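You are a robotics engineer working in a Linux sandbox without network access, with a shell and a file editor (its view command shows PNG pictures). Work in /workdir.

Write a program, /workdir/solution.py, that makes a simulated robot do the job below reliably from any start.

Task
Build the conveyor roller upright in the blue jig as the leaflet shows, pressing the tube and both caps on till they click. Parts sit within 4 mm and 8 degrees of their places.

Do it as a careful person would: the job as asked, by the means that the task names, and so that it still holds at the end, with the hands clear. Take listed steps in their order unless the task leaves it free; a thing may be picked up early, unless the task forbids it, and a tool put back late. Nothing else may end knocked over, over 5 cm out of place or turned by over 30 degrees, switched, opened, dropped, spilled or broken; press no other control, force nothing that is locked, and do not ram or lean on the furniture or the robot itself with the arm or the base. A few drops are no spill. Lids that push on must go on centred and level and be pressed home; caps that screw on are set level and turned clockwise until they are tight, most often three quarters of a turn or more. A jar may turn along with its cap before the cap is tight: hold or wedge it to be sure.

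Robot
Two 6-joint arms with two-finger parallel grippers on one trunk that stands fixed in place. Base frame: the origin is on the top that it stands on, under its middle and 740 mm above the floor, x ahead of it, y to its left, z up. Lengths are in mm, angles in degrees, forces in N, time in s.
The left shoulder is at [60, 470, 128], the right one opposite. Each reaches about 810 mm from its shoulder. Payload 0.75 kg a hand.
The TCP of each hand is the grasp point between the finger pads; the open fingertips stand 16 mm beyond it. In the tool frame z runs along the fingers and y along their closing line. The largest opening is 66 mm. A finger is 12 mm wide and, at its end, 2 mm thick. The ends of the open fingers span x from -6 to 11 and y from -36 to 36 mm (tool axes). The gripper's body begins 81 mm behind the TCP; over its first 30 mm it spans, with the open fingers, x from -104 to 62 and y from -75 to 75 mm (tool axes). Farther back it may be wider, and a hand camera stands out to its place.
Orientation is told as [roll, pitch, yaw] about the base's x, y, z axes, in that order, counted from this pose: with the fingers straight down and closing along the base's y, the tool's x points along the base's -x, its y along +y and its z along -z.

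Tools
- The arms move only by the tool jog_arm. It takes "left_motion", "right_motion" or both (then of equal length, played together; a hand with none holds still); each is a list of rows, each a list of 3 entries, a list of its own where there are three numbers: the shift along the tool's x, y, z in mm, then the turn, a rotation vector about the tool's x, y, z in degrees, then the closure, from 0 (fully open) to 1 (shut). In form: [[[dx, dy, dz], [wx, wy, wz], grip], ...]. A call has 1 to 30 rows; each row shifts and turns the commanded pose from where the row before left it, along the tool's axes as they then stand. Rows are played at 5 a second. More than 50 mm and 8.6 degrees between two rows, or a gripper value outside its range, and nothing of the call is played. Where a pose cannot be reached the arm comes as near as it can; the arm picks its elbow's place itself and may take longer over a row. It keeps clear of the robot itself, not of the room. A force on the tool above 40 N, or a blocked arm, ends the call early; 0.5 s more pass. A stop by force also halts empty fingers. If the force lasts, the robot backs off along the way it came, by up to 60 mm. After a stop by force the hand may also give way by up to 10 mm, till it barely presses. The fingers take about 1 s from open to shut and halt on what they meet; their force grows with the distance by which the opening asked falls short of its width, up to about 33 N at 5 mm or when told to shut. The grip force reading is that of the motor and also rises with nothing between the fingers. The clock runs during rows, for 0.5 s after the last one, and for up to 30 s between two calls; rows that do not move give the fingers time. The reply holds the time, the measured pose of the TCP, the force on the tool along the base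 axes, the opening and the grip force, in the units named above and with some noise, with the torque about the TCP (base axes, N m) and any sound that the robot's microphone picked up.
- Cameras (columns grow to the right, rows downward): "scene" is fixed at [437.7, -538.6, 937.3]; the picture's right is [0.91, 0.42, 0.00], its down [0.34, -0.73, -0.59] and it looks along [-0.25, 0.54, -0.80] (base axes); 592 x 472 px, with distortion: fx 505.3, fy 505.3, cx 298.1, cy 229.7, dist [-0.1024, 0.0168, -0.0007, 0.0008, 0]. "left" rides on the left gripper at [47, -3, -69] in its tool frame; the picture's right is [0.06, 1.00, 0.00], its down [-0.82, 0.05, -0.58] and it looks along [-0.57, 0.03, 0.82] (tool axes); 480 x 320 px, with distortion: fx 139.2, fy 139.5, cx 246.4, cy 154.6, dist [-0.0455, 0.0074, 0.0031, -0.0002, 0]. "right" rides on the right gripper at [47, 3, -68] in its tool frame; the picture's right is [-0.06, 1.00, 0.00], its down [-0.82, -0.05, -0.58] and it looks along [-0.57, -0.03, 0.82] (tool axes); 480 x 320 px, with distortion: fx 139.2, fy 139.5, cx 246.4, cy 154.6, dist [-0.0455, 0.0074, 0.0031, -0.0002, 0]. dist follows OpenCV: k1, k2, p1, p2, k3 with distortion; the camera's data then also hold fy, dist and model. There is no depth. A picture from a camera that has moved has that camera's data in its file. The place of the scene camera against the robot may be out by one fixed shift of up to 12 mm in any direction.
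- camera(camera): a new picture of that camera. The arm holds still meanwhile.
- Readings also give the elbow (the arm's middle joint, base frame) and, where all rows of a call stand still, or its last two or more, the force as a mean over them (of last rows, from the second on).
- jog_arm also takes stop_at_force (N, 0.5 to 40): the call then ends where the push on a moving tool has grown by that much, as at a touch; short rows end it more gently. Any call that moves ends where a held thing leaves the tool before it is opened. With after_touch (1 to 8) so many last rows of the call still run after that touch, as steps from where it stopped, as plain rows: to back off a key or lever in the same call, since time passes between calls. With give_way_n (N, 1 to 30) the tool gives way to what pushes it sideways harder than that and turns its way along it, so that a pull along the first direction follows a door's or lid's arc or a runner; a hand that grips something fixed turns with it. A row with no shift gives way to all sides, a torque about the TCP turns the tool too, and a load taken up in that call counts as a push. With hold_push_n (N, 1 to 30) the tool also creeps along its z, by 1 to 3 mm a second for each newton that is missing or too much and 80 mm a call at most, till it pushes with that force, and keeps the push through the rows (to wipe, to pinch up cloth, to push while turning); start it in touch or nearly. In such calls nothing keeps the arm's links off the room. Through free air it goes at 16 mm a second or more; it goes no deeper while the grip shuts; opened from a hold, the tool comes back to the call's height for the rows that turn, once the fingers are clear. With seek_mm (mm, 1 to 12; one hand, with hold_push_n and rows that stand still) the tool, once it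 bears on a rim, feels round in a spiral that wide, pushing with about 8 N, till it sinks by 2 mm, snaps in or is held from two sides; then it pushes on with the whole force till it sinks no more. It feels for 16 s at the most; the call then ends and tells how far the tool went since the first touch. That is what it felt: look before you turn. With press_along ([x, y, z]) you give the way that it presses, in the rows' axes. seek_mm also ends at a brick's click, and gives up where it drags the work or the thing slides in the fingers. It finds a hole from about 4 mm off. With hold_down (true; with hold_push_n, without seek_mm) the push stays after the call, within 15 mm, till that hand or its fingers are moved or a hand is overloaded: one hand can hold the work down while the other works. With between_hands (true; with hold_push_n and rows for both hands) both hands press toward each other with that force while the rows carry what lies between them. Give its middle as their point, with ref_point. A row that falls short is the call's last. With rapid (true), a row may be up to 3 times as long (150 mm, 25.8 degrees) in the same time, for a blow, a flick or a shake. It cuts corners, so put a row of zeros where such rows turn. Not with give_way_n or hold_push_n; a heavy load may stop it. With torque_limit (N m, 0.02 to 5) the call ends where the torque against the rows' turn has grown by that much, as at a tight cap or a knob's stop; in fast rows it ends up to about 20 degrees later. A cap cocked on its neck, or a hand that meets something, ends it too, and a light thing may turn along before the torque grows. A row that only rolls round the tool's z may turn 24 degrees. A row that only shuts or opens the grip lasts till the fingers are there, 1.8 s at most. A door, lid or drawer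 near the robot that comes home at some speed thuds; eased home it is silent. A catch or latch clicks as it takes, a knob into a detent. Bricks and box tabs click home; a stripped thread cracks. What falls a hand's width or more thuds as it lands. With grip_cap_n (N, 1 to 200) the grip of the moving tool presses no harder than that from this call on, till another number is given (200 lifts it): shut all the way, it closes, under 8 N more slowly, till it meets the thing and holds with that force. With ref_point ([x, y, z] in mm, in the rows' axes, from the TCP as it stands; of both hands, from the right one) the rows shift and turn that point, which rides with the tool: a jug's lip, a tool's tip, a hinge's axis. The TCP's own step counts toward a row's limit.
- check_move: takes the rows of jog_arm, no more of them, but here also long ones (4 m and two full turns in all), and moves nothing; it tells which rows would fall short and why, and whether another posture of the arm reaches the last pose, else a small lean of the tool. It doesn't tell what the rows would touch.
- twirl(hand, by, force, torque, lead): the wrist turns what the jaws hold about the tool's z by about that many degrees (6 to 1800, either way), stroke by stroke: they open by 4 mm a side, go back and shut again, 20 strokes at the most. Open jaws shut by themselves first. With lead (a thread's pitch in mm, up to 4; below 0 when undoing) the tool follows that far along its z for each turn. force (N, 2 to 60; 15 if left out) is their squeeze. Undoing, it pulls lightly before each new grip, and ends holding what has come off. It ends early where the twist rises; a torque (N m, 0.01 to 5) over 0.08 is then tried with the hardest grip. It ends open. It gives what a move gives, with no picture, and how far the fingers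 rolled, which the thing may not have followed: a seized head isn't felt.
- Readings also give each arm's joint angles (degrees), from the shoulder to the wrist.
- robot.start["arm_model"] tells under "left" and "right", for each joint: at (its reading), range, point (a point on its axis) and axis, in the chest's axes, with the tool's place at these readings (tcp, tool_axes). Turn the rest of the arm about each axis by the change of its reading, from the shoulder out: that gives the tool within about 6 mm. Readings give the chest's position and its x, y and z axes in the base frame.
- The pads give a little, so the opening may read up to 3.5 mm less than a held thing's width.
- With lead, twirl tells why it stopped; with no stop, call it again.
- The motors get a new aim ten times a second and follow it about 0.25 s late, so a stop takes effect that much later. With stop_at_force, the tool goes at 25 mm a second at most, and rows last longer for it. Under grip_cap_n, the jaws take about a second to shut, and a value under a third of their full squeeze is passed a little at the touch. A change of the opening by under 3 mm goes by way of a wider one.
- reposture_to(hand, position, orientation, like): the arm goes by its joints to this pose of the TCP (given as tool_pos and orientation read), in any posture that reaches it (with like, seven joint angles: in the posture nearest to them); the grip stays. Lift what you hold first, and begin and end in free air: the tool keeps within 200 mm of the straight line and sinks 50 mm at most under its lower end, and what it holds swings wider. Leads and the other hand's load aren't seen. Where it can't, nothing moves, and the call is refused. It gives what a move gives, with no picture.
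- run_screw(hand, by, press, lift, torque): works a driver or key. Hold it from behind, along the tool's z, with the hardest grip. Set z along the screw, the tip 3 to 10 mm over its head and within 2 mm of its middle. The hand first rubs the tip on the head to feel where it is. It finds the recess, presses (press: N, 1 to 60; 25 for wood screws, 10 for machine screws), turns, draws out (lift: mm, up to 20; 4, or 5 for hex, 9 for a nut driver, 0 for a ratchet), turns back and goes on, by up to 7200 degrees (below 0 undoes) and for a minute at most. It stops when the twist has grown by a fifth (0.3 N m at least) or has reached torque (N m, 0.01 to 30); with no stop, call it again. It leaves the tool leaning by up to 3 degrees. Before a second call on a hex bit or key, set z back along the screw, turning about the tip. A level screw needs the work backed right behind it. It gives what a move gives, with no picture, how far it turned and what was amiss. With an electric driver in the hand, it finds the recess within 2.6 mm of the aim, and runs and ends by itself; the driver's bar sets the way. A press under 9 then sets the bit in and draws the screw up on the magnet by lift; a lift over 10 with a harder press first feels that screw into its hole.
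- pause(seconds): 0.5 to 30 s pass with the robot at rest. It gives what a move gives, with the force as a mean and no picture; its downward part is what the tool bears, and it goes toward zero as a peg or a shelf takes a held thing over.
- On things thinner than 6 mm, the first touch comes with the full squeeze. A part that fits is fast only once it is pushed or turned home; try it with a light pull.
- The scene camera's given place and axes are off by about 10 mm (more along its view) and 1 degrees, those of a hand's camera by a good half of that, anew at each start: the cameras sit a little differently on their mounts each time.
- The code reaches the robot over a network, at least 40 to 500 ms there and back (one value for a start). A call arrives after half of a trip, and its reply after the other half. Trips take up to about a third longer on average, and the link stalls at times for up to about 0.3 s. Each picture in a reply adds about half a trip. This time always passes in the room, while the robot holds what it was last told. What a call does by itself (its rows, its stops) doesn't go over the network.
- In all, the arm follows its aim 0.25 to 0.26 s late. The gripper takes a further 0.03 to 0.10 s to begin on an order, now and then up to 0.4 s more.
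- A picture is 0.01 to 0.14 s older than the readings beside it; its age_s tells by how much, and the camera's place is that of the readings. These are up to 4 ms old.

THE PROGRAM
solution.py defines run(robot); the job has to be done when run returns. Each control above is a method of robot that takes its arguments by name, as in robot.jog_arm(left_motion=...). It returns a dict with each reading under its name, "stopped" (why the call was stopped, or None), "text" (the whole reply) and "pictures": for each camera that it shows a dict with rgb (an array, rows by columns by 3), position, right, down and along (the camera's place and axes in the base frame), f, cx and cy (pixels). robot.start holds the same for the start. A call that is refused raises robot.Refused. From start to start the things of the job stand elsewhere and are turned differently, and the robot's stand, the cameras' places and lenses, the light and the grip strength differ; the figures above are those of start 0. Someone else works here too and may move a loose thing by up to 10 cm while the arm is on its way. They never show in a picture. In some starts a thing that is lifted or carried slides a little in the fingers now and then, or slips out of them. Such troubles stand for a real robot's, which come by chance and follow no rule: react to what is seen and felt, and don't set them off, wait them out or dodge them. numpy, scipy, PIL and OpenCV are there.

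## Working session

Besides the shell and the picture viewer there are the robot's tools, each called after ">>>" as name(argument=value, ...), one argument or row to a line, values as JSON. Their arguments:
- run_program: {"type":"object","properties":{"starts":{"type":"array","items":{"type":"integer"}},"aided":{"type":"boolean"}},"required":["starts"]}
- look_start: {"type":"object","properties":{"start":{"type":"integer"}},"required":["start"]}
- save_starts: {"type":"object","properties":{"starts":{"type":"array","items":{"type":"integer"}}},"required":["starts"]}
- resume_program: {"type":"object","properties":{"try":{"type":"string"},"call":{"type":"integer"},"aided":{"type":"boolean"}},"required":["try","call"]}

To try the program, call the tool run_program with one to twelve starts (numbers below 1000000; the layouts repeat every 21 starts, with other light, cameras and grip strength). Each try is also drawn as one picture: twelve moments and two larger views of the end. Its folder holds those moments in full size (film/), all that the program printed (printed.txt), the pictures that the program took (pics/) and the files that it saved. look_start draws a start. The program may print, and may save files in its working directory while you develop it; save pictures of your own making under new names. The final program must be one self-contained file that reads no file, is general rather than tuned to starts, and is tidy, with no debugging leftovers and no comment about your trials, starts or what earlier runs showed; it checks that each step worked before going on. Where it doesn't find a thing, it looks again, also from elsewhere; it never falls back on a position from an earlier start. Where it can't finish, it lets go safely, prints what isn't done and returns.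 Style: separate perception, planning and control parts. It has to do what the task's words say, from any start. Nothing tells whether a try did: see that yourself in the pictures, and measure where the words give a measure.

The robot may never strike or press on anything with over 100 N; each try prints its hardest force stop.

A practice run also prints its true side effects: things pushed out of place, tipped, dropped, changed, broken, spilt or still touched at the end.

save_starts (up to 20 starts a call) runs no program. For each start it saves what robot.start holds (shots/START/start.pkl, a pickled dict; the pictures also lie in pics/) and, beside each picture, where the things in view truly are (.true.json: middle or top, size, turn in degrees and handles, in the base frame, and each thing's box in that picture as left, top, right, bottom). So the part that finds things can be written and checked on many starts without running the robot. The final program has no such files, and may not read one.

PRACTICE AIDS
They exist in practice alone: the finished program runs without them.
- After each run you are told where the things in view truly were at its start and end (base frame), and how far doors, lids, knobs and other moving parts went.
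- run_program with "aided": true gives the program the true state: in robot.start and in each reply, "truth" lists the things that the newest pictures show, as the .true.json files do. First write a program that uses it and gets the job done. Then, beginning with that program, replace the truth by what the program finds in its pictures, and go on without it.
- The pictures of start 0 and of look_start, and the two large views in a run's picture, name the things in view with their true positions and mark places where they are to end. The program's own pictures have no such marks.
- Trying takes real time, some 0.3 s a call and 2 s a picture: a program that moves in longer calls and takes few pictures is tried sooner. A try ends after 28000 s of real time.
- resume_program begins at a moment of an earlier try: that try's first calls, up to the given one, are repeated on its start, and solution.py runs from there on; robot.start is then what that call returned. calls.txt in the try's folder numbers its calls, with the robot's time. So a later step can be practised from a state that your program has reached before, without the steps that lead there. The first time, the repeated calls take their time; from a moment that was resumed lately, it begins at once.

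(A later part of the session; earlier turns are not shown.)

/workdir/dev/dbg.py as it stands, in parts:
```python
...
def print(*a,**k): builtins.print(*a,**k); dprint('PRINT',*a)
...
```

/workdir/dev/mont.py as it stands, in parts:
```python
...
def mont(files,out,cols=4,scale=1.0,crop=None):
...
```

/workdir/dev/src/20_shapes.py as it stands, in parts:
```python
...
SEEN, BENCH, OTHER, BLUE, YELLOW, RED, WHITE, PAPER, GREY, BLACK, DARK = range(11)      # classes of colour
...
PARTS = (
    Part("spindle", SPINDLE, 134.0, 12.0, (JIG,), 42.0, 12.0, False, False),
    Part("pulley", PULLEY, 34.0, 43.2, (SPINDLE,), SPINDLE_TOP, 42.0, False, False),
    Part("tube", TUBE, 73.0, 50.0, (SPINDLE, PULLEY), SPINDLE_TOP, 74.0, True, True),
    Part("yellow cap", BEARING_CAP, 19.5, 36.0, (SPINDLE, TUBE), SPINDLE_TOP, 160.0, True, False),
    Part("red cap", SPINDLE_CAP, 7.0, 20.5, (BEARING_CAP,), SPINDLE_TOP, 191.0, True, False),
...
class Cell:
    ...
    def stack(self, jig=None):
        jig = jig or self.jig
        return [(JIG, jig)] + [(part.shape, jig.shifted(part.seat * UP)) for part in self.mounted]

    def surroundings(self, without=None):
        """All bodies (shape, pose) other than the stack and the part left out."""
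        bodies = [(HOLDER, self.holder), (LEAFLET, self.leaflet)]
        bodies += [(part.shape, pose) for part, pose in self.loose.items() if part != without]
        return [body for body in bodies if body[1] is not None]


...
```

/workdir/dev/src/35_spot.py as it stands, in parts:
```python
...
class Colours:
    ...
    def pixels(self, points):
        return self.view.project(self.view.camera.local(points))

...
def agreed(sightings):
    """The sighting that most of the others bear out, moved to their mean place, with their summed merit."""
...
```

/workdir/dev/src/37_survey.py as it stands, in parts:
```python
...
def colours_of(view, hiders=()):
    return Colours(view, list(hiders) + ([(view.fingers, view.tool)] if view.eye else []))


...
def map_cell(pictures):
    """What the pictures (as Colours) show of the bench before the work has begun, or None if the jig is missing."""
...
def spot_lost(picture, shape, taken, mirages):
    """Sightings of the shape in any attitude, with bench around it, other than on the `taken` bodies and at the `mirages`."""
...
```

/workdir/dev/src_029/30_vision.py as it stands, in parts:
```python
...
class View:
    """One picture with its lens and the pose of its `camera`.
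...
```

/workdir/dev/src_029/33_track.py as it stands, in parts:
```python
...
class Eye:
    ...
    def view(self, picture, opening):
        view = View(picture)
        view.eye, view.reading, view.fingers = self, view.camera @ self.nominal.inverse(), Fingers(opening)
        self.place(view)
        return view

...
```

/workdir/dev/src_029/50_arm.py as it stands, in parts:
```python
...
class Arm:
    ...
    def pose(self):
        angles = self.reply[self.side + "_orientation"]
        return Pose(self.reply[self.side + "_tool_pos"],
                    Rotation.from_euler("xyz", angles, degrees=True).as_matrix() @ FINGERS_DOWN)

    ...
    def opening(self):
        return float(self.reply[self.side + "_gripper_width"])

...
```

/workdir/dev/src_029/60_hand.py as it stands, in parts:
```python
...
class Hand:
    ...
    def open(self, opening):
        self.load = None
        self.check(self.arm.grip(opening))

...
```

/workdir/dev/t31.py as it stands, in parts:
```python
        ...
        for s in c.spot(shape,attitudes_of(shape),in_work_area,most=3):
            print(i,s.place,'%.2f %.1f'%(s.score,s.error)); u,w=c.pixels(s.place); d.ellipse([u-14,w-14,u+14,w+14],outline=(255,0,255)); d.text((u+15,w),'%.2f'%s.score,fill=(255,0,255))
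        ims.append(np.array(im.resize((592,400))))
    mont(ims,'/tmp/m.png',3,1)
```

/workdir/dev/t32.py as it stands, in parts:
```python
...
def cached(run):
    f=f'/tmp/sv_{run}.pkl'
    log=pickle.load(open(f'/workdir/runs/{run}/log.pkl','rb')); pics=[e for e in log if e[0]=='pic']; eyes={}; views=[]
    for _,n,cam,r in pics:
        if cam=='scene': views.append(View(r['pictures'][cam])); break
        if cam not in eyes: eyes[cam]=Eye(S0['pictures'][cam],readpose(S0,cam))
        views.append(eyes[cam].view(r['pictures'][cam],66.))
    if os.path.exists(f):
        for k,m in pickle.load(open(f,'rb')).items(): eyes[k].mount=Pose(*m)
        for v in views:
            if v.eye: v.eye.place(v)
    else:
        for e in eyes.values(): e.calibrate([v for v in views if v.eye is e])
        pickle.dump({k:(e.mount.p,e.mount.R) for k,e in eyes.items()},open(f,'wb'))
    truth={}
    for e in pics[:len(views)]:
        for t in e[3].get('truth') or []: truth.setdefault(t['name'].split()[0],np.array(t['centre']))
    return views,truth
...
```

```bash
cd /workdir/dev; sed -n 109,126p ../runs/029_start61/debug.txt | cut -c1-200; sed -n 178,191p ../runs/029_start61/debug.txt | cut -c1-200;  sed -n 208,219p ../runs/029_start61/debug.txt | cut -c1-200; ls ../runs/029_start61/pics | grep png | tr '\n' ' ' | cut -c1-1500
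```

```text
== search pulley left real 211 truth ([-6.0, 352.0, 24.0], 84)
      follow t158.4 c92 p [351.1 467.8 328.8] err [ 1.1 -2.2 -1.2] [ 0.   0.3 -0.5] F [-5.6 -0.7 -6.3] w 66.0
      follow t159.9 c94 p [350.2 471.1 330.3] err [0.2 1.1 0.3] [0.1 0.  0.2] F [ 5.8 -0.4  5. ] w 66.0
      follow t164.2 c96 p [280.4 285.3 331.3] err [-1.8  1.7  1.3] [-0.1 -0.1  0.1] F [-2.1  2.2 -2.2] w 66.0
      follow t168.4 c98 p [110.7 185.2 330. ] err [0.3 0.8 0. ] [0.1 0.1 0. ] F [-0.3  4.6 -3.4] w 66.0
      follow t175.5 c100 p [356.1 469.8 326.5] err [ 6.1 -0.2 -3.5] [-0.1  0.4 -0.2] F [3.3 0.8 0.7] w 66.0
== examine pulley left real 234 truth ([-6.0, 352.0, 24.0], 84)
   grip 66.0 -> 66.0 0.1
      follow t179.1 c102 p [344.7 470.1 329.4] err [-5.3 -0.1  2.8] [-0.  -0.6 -0. ] F [6.1 0.2 4.6] w 66.0
      follow t184.2 c103 p [ 55.1 183.  251. ] err [2.3 2.9 1. ] [-0.2 -0.2  0.2] F [ 0.  -4.   4.2] w 66.0
      follow t186.6 c104 p [ 48.4  78.9 119.2] err [-1.9 -0.7 -1.8] [ 0.2  0.2 -0.2] F [-0.5  5.2 -0.4] w 66.0
      follow t188.6 c106 p [ 50.1 110.  127.6] err [ 0.8 -0.2 -2.4] [0.5 0.1 0.2] F [ 1.  -6.6 -0.5] w 66.0
      follow t189.8 c107 p [ 62.6 128.3 130.9] err [-0.6  0.4  0.9] [ 0.  -0.2 -0.3] F [ 0.8 -6.6  0.9] w 66.0
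      follow t190.8 c108 p [ 63.8 128.5 120.2] err [ 0.6  0.6 -0.8] [0.2 0.2 0.1] F [-0.1 -0.9  3.7] w 66.0
PRINT Trying again: the pulley isn't where it seemed to be.
      relax t201.9 c110 p [ 64.4 129.1 117.4] err [ 0.6  0.6 -2.8] [ 0.3 -0.2  0.2] F [ 0.8  1.8 -3.8] w 66.0
   grip 66.0 -> 66.0 0.0
      rise t205.4 c112 p [ 63.6 128.8 243.4] err [-0.5  0.   0.4] [-0.4  0.1  0.2] F [-0.2  0.1 -4.5] w 66.0
== examine pulley right real 439 truth ([-6.0, 352.0, 24.0], 84)
   grip 66.0 -> 66.0 0.1
      follow t399.9 c195 p [350.  471.4 329.2] err [0.  0.3 0.1] [-0.1  0.   0.1] F [ 7.1 -0.8  5.6] w 66.0
      follow t408.1 c197 p [-19.6 329.9 130.7] err [3.8 1.4 0.7] [-0.7  0.   0. ] F [-1.8 -5.2  1.6] w 66.0
      follow t409.1 c198 p [-24.4 329.5 120. ] err [-1.  1. -1.] [ 0.3 -0.3 -0.2] F [0.8 0.6 3.3] w 66.0
      follow t411.0 c200 p [  1.6 370.7 121.6] err [ 0.  -1.1  0.6] [-0.3  0.2 -0.1] F [-2.4 -3.7  0.4] w 66.0
      hyp pic62 merit 30 share 0.55 [  7.7 359.9  23.6] [-0.9  0.4  0.1]
      hyp pic62 merit 55 share 0.66 [  6.3 361.5  24.9] [-0.9  0.3  0.1]
      hyp pic62 merit 32 share 0.60 [  5.5 360.5  25.1] [-0.9  0.3  0.1]
      hyp pic62 merit 51 share 0.63 [  5.5 361.3  25.9] [-0.9  0.3  0.1]
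      hyp pic62 merit 16 share 0.55 [ -1.1 361.   21.2] [ 0.9 -0.3  0.1]
      hyp pic62 merit 23 share 0.55 [ -2.5 359.6  20.4] [ 0.9 -0.3  0.1]
      hyp pic62 merit 5 share 0.52 [  5.5 359.6  22.1] [ 0. -0. -1.]
== fetch pulley left real 459 truth ([-6.0, 352.0, 24.0], 84)
== examine pulley left real 556 truth ([-6.0, 352.0, 24.0], 84)
   grip 66.0 -> 66.0 0.1
      follow t490.9 c223 p [349.3 467.6 327.4] err [-0.7 -0.1 -1.2] [0.  0.1 0. ] F [ 6.5 -0.4  5. ] w 66.0
      follow t498.9 c225 p [-12.6 356.2 129.7] err [ 5.3  3.2 -0.3] [-0.6  0.7 -0.1] F [-2.7 -3.6  2.4] w 66.0
      follow t500.1 c226 p [-18.  353.7 118.6] err [-0.1  0.7 -2.4] [ 0.4 -0.6  0. ] F [-0.5  0.6  3.1] w 66.0
      follow t502.0 c228 p [-67.3 340.5 120.7] err [-1.1  0.5 -0.3] [ 0.3 -0.1  0.3] F [ 3.6  2.  -0.9] w 66.0
      hyp pic72 merit 5 share 0.50 [ 19.2 365.5  21.9] [0.1 1.  0.1]
      hyp pic72 merit 66 share 0.78 [ 13.2 366.5  23.3] [-0.9  0.3  0.1]
      hyp pic72 merit 68 share 0.76 [ 13.5 364.6  25.1] [-0.9  0.3  0.1]
      hyp pic72 merit 76 share 0.81 [ 11.8 367.1  23.7] [-0.9  0.3  0.1]
      hyp pic72 merit 73 share 0.77 [ 12.6 365.6  25.1] [-0.9  0.3  0.1]
== fetch pulley left real 574 truth ([-6.0, 352.0, 24.0], 84)
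000_left.png 000_right.png 000_scene.png 004_left.png 007_left.png 009_left.png 013_right.png 016_right.png 018_right.png 021_scene.png 025_left.png 028_left.png 038_left.png 053_left.png 058_left.png 060_left.png 063_left.png 082_left.png 088_left.png 090_left.png 096_left.png 102_left.png 110_left.png 113_scene.png 115_left.png 117_left.png 120_left.png 127_left.png 132_left.png 137_left.png 142_scene.png 144_left.png 146_left.png 148_left.png 152_right.png 154_right.png 156_right.png 160_left.png 162_left.png 165_left.png 167_left.png 171_right.png 173_right.png 175_right.png 177_right.png 183_right.png 185_right.png 189_right.png 192_scene.png 194_right.png 196_right.png 198_right.png 202_left.png 204_left.png 206_left.png 210_left.png 212_left.png 214_left.png 217_left.png 220_right.png 222_right.png 224_right.png 227_right.png 234_left.png 237_left.png 242_left.png 244_scene.png 246_left.png 248_left.png 250_left.png 253_right.png 255_right.png 258_right.png 265_left.png 267_left.png 272_left.png 275_scene.png 277_left.png 279_left.png 281_left.png 284_right.png 286_right.png 288_right.png 292_left.png 294_left.png 296_left.png 298_left.png 302_right.png 304_right.png 306_right.png 308_right.png 314_left.png 316_left.png 321_left.png 323_scene.png 325_left.png 327_left.png 329_left.png 332_right.png 334_right.png 336_right.png 344_left.png 346_left.png 351_left.png 354_scene.png 356_left.png 358_left.png 360_left.png 363_right.png 365_right.png 367_right.png 371_left.pn
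```

```bash
cd /workdir/dev; cat > t33.py <<'EOF'
# lost-part sightings in logged search pictures: t33.py run SHAPE pic pic ...
from t32 import *
run=sys.argv[1]; views,truth=cached(run); pictures=[colours_of(v) for v in views]; cell=map_cell(pictures); shape=G[sys.argv[2]]
part=next(p for p in PARTS if p.shape is shape); cell.mounted=list(PARTS[:PARTS.index(part)])
for p in PARTS[:PARTS.index(part)+1]: cell.loose.pop(p)
eyes={}
for v in views:
    if v.eye: eyes['left' if v.reading.p[1]>0 else 'right']=v.eye
log=pickle.load(open(f'/workdir/runs/{run}/log.pkl','rb')); pics={e[1]:e for e in log if e[0]=='pic'}; ims=[]; alls=[]
for n in map(int,sys.argv[3:]):
    _,_,cam,r=pics[n]; v=eyes[cam].view(r['pictures'][cam],r[cam+'_gripper_width']) if cam!='scene' else View(r['pictures'][cam])
    taken=cell.surroundings()+cell.stack(); t0=time.time()
    c=colours_of(v,taken+(G['ROBOT'] if 'ROBOT' in G else [])); im=Image.fromarray((v.rgb*(0.6+0.4*c.classes[SEEN][1:-1,1:-1,None])).astype(np.uint8)); d=ImageDraw.Draw(im)
    for s in spot_lost(c,shape,taken,[]):
        alls.append(s); print(n,cam,s.place,s.pose.axis,'%.2f %.1f'%(s.score,s.error),'%.1fs'%(time.time()-t0)); u,w=c.pixels(s.place); d.ellipse([u-14,w-14,u+14,w+14],outline=(255,0,255)); d.text((u+15,w),'%.2f'%s.score,fill=(255,0,255))
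    ims.append(np.array(im.resize((592,400))))
b=agreed(alls); print('agreed',b and (b.place,b.score))
mont(ims,'/tmp/m.png',3,1)
EOF
grep -n "pic" ../runs/029_start61/debug.txt | sed -n 10,22p | cut -c1-60; python t33.py 029_start61 PULLEY 18 19 20 21 22 25
```

```text
61:  pic14 target True d [-0.1 -0.2  0.4] yaw 0.1 dskew [-0.
79:  pic15 target True d [-0.3  0.3 -0.3] yaw 0.1 dskew [ 0.
86:  pic16 target True d [-25.8   8.3   0. ] yaw -0.0 dskew 
87:  pic16 target True d [-40.2  19.6   0.3] yaw 0.0 dskew [
90:  pic17 target True d [-1.1 -1.3  0.5] yaw 0.0 dskew [ 0.
91:  pic17 target True d [-18.4   6.7   0.6] yaw -0.0 dskew 
96:  pic18 target True d [ 1.2  0.5 -0.1] yaw 0.0 dskew [0.4
101:  pic19 load True (array([ 0.1,  0. ,  1.1, -0.5, -0.4, 
184:      hyp pic62 merit 30 share 0.55 [  7.7 359.9  23.6] 
185:      hyp pic62 merit 55 share 0.66 [  6.3 361.5  24.9] 
186:      hyp pic62 merit 32 share 0.60 [  5.5 360.5  25.1] 
187:      hyp pic62 merit 51 share 0.63 [  5.5 361.3  25.9] 
188:      hyp pic62 merit 16 share 0.55 [ -1.1 361.   21.2] Traceback (most recent call last):
  File "/workdir/dev/t33.py", line 11, in <module>
    _,_,cam,r=pics[n]; v=eyes[cam].view(r['pictures'][cam],r[cam+'_gripper_width']) if cam!='scene' else View(r['pictures'][cam])
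                                                           ~^^^^^^^^^^^^^^^^^^^^^^
KeyError: 'left_gripper_width'
```

View /tmp/m.png

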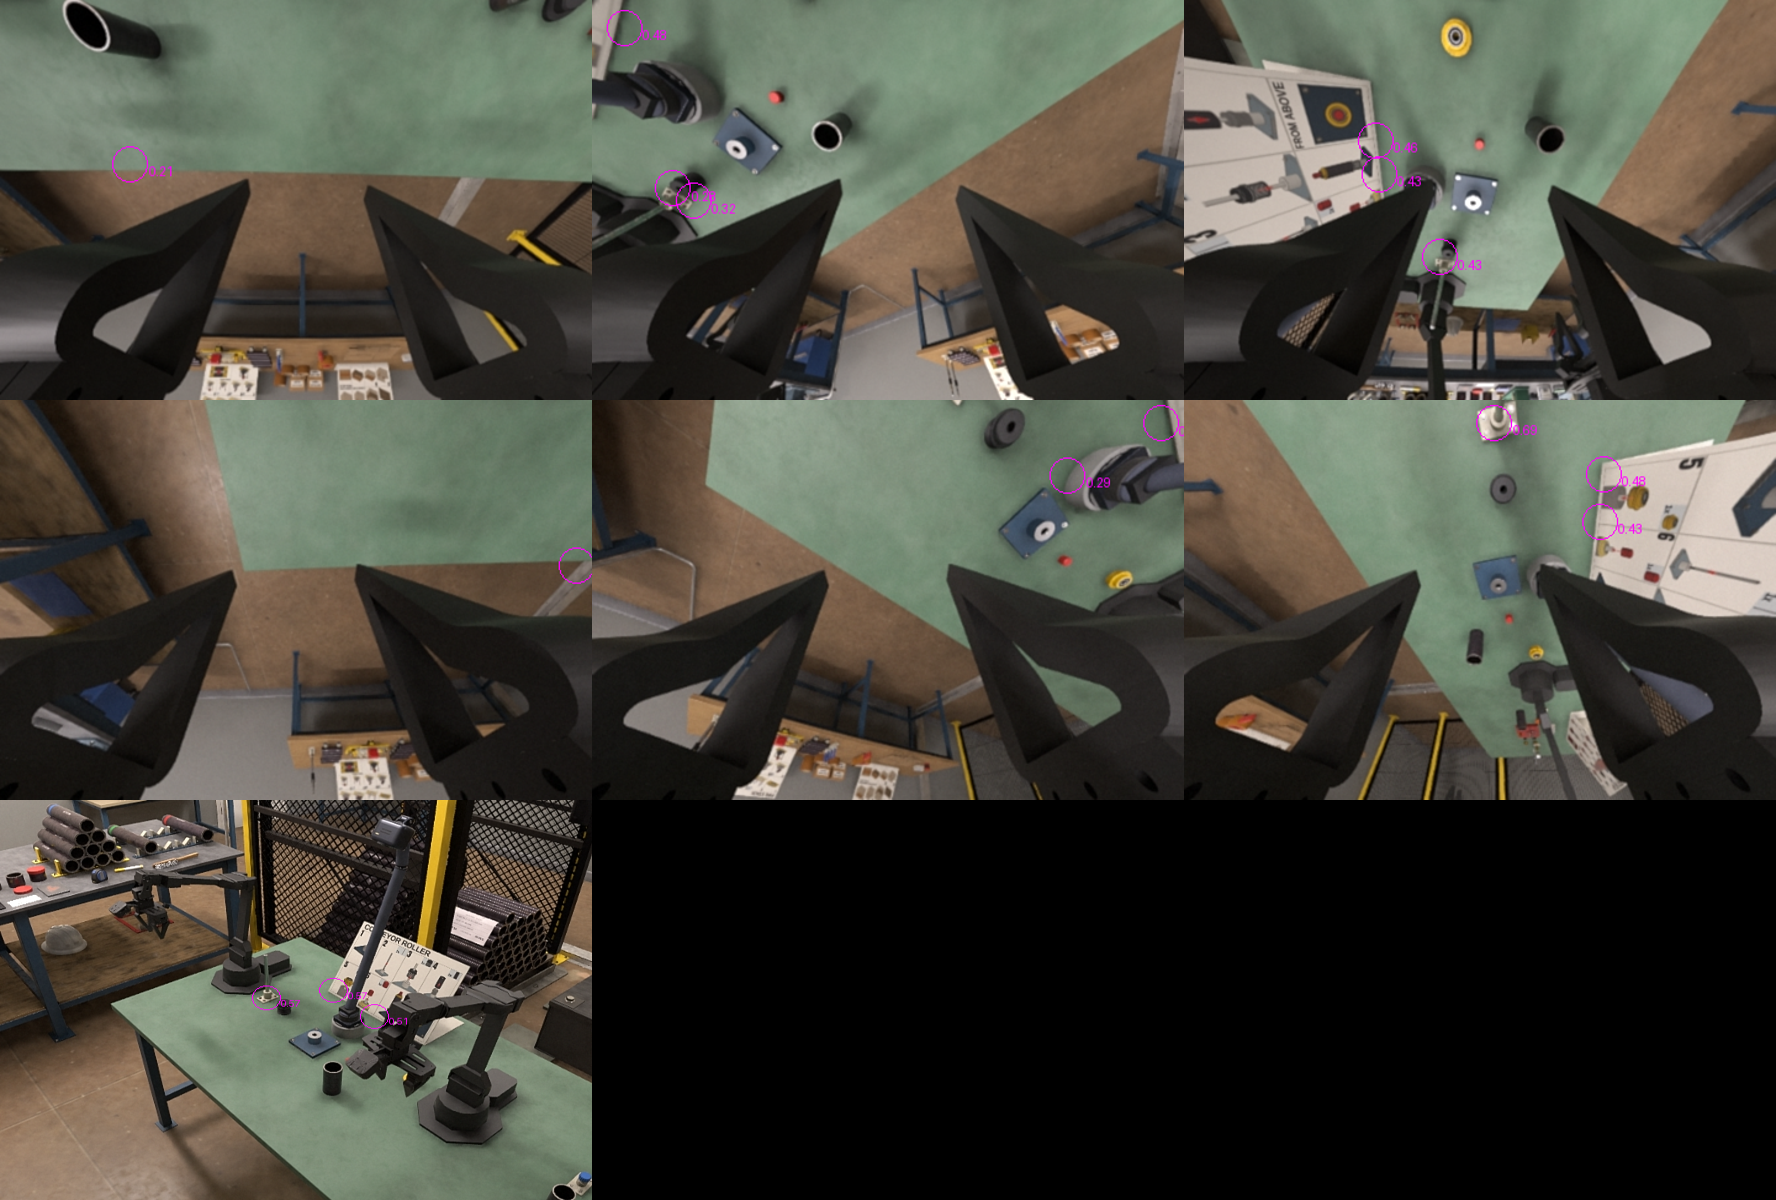

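```bash
cd /workdir/dev; sed -i "s/r\[cam+'_gripper_width'\]/66./" t33.py; python t33.py 029_start61 PULLEY 20 21 22 23 24 33 34 35 36
```

```text
20 left [  2.5  358.75   0.  ] [-0.99  0.    0.1 ] 0.57 7.9 0.2s
20 left [22.27 46.59  0.  ] [ 0.5  -0.86  0.1 ] 0.43 15.5 0.2s
21 scene [97.5 52.5  0. ] [ 0.5  -0.86  0.1 ] 0.62 30.7 0.4s
21 scene [182.5 117.5   0. ] [ 0.5  -0.86  0.1 ] 0.58 34.0 0.4s
23 left [48.75 42.08  0.  ] [0. 0. 1.] 0.41 17.0 0.1s
23 left [572.5  731.25   0.  ] [ 0.86 -0.5   0.1 ] 0.41 27.7 0.1s
24 left [38.5 36.5  0. ] [ 0.86 -0.5   0.1 ] 0.47 12.6 0.1s
24 left [ 275.   -403.75    0.  ] [0.86 0.5  0.1 ] 0.42 37.0 0.1s
33 right [ 40.   -43.21   0.  ] [0.86 0.5  0.1 ] 0.40 16.9 0.1s
34 right [  1.25 345.     0.  ] [-0.99  0.    0.1 ] 0.54 30.7 0.2s
34 right [215.44 689.56   0.  ] [ 0.86 -0.5   0.1 ] 0.42 63.1 0.2s
35 left [23.21 48.93  0.  ] [ 0.86 -0.5   0.1 ] 0.41 13.7 0.1s
36 left [ 209.17 -459.17    0.  ] [-0.99  0.    0.1 ] 0.57 46.5 0.1s
36 left [542.95 733.41   0.  ] [-0.86  0.5   0.1 ] 0.40 24.2 0.1s
agreed (array([  2.43, 358.  ,   0.  ]), np.float64(0.34115206934298725))
```

View /tmp/m.png

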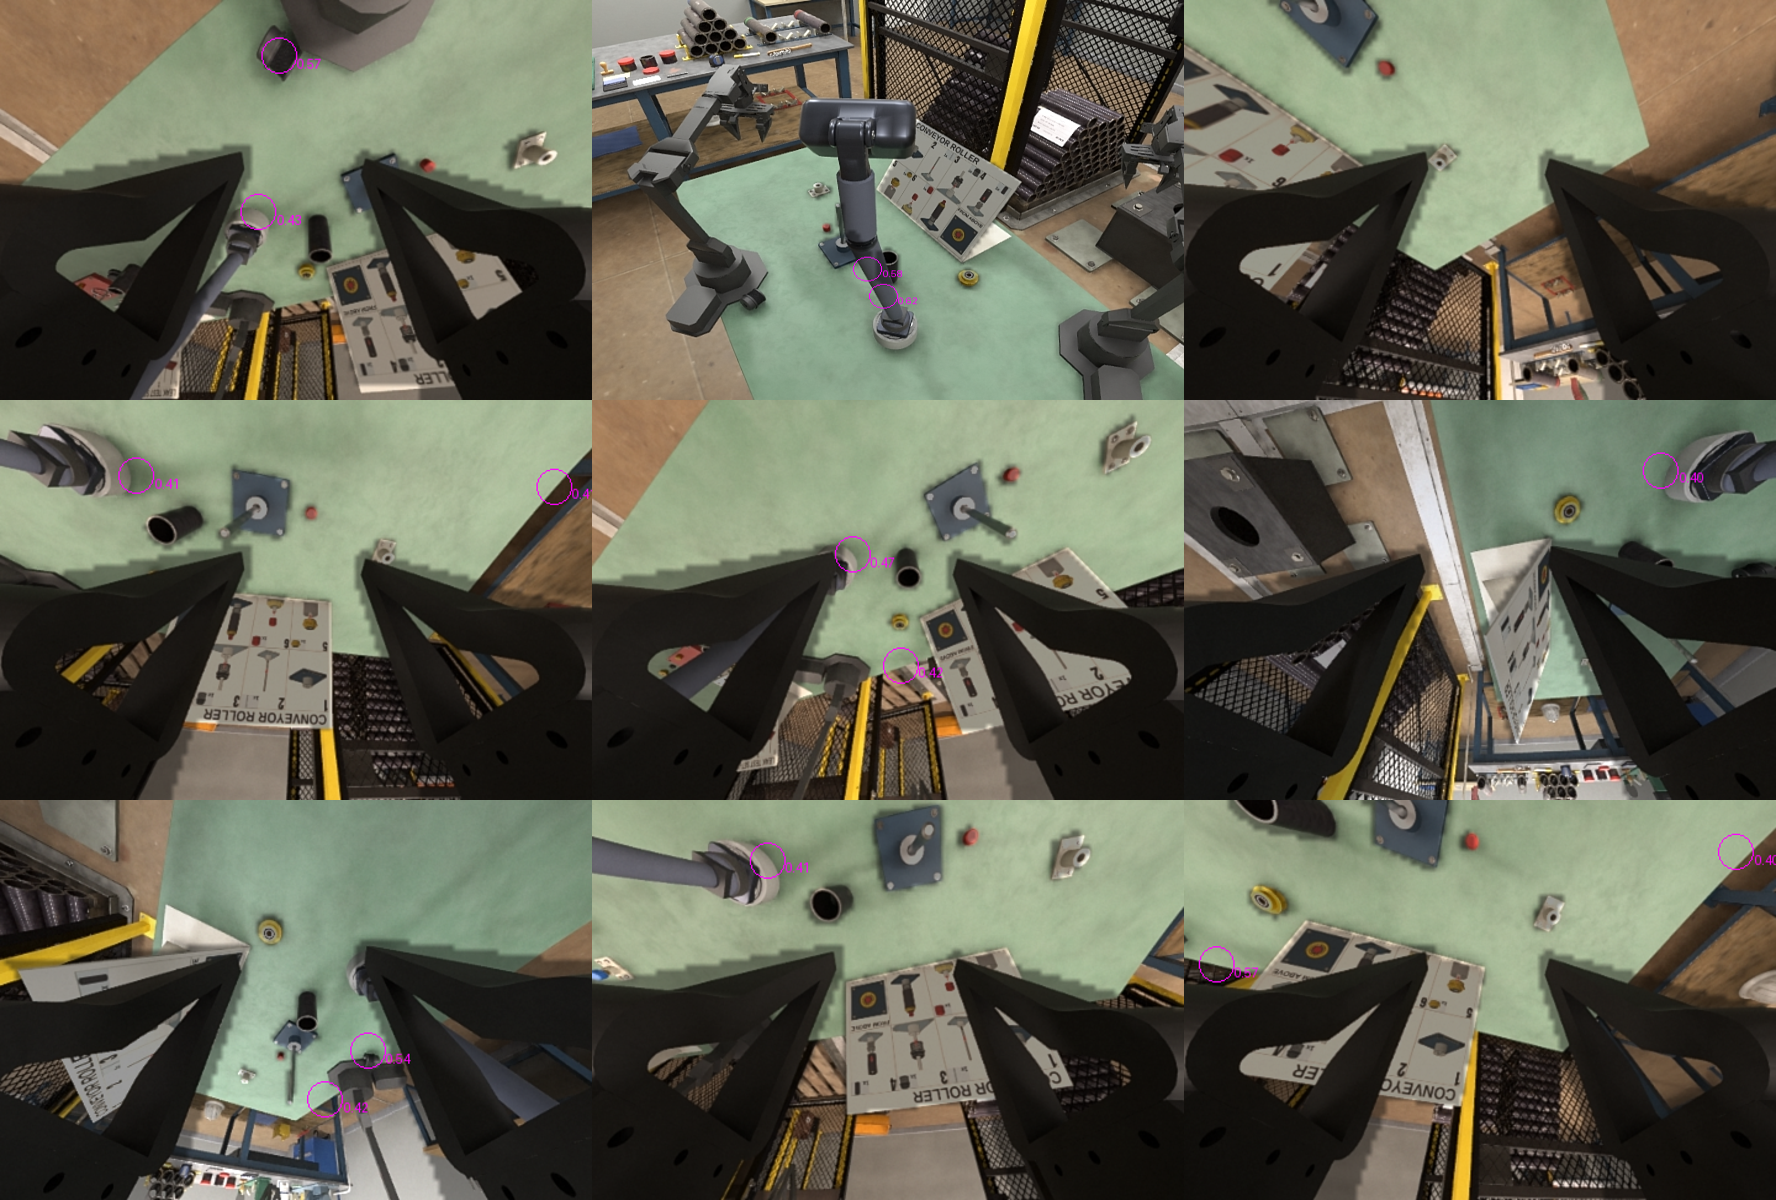

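```bash
cd /workdir/dev; python - <<'EOF'
import pickle,numpy as np,glob
P=[]
for f in sorted(glob.glob('/workdir/shots/*/start.pkl'))[:80]:
    s=pickle.load(open(f,'rb')); P.append(np.r_[s['arm_model']['left']['point'][1],s['arm_model']['right']['point'][1],s['chest position']])
P=np.array(P); print(len(P),P.min(0),P.max(0))
EOF
grep -n "stance\|hand_axes" src/*.py | grep -v "^src/40\|^src/10" | cut -c1-170
```

```text
80 [ 6.000e+01  4.700e+02  0.000e+00  6.000e+01 -4.700e+02  0.000e+00
 -2.000e-01 -3.000e-01  1.278e+02] [ 6.000e+01  4.700e+02  0.000e+00  6.000e+01 -4.700e+02  0.000e+00
  2.000e-01  3.000e-01  1.283e+02]
src/20_shapes.py:132:    def distance(self, points):
src/20_shapes.py:143:    """Signed distance from a box, given the gaps along its axes."""
src/20_shapes.py:168:    def distance(self, points):
src/20_shapes.py:249:def rod_distance(points, a, b):
src/20_shapes.py:256:    gaps = [shape.distance(pose.local(points)) for shape, pose in bodies]
src/20_shapes.py:257:    gaps += [rod_distance(points, a, b) - radius for a, b, radius in rods]
src/30_vision.py:72:            elif norm(place.local(pose.p)[:2]) < 12 and not isinstance(other, Fingers):
src/37_survey.py:97:    """The best sighting within that distance of the place and not on the `taken` bodies, if it can be believed."""
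src/60_hand.py:66:            self.go(*(pose_of(stance) for stance in leg[:0:-stride][::-1]))
src/60_hand.py:152:        R = hand_axes(yaw, self.load.slant)
src/70_job.py:8:LOOKOUTS = ((290, 0), (290, 40), (290, 80), (200, 75))      # distance from the shoulder, bearing toward the middle
src/70_job.py:17:        self.stances = []            # in which it couldn't be gripped, put on or seen
src/70_job.py:50:        return self.hands[side].arm.kin.stance(vec(radius, SIDES[side] * bearing, LOOKOUT_HEIGHT, 0, 0))
src/70_job.py:65:        legs = self.planner(self.side).route(stance_of(hand.pose), goal, hand.arm.opening, bodies, hand.bulk)
src/70_job.py:88:        room = self.planner(self.side).headroom(stance_of(hand.pose), hand.arm.opening, hand.bulk)
src/70_job.py:100:            ends = hand.arm.kin.polar(np.array([stance_of(hand.pose), self.lookout(side, *lookout or ())]))
src/70_job.py:101:            hand.follow([hand.arm.kin.stance(np.linspace(*ends, 30))])
src/70_job.py:161:        options = {planner.side: planner.viewpoints(part, place, tried.stances) for planner in self.planners()}
src/70_job.py:163:        stances, cost = options[side]
src/70_job.py:164:        tried.stances.append(stances[0])
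src/70_job.py:168:            for stance in stances:
src/70_job.py:169:                self.travel(stance)
src/70_job.py:174:        tried.stances.pop()
src/70_job.py:218:        moves = (next_move(self.planners(slack), part, self.on_bench, tried.stances) for slack in (1.0, 0.2))
src/70_job.py:226:        tried.stances.append(move.stance)
src/70_job.py:227:        self.travel(raised(move.stance, hover_rise(part, move.pose)))
src/70_job.py:231:            hand.grasp(part, target, *move.stance[3:])
src/70_job.py:232:        tried.stances.pop()
src/70_job.py:242:            (stance,), (cost,) = planner.holds(part, rest.pose, slants, along, self.tried.stances)
src/70_job.py:243:            options.append((cost + rest.onward, stance))
src/70_job.py:244:        cost, stance = min(options, key=lambda option: option[0], default=(np.inf, None))
src/70_job.py:247:        self.tried.stances.append(stance)
src/70_job.py:248:        self.travel(raised(stance, 40))
src/70_job.py:251:        self.tried.stances.pop()
src/70_job.py:253:    def visit_stack(self, stance):
src/70_job.py:254:        """Goes to a stance over the jig and begins to measure the stack afresh."""
src/70_job.py:255:        self.travel(stance)
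src/70_job.py:264:        (yaw,), (cost,) = self.planner(self.side, slack=0).mounts(part, [hand.load.slant], tried.stances)
src/70_job.py:271:        tried.stances.append(stance_of(hand.holding(foot, yaw)))
src/70_job.py:272:        self.visit_stack(stance_of(hand.holding(foot + peep_shift(part, yaw, hand.load.slant), yaw)))
src/70_job.py:284:        """Takes an empty hand over the stack, in a stance in which it could press the part."""
src/70_job.py:287:                   for lean, yaw, cost in zip(leans, *planner.mounts(part, leans, self.tried.stances))]
src/70_job.py:290:        stance = gripping(part, self.jigs.get(side, self.cell.jig), yaw, lean)
src/70_job.py:291:        stance[2] = OVER_STACK + 8
src/70_job.py:292:        self.tried.stances.append(stance)
src/70_job.py:294:        self.visit_stack(stance)
src/70_job.py:307:        yaw, lean = stance_of(hand.pose)[3:]
src/70_job.py:320:        hand.grasp(part, stack, *stance_of(hand.pose)[3:])
```

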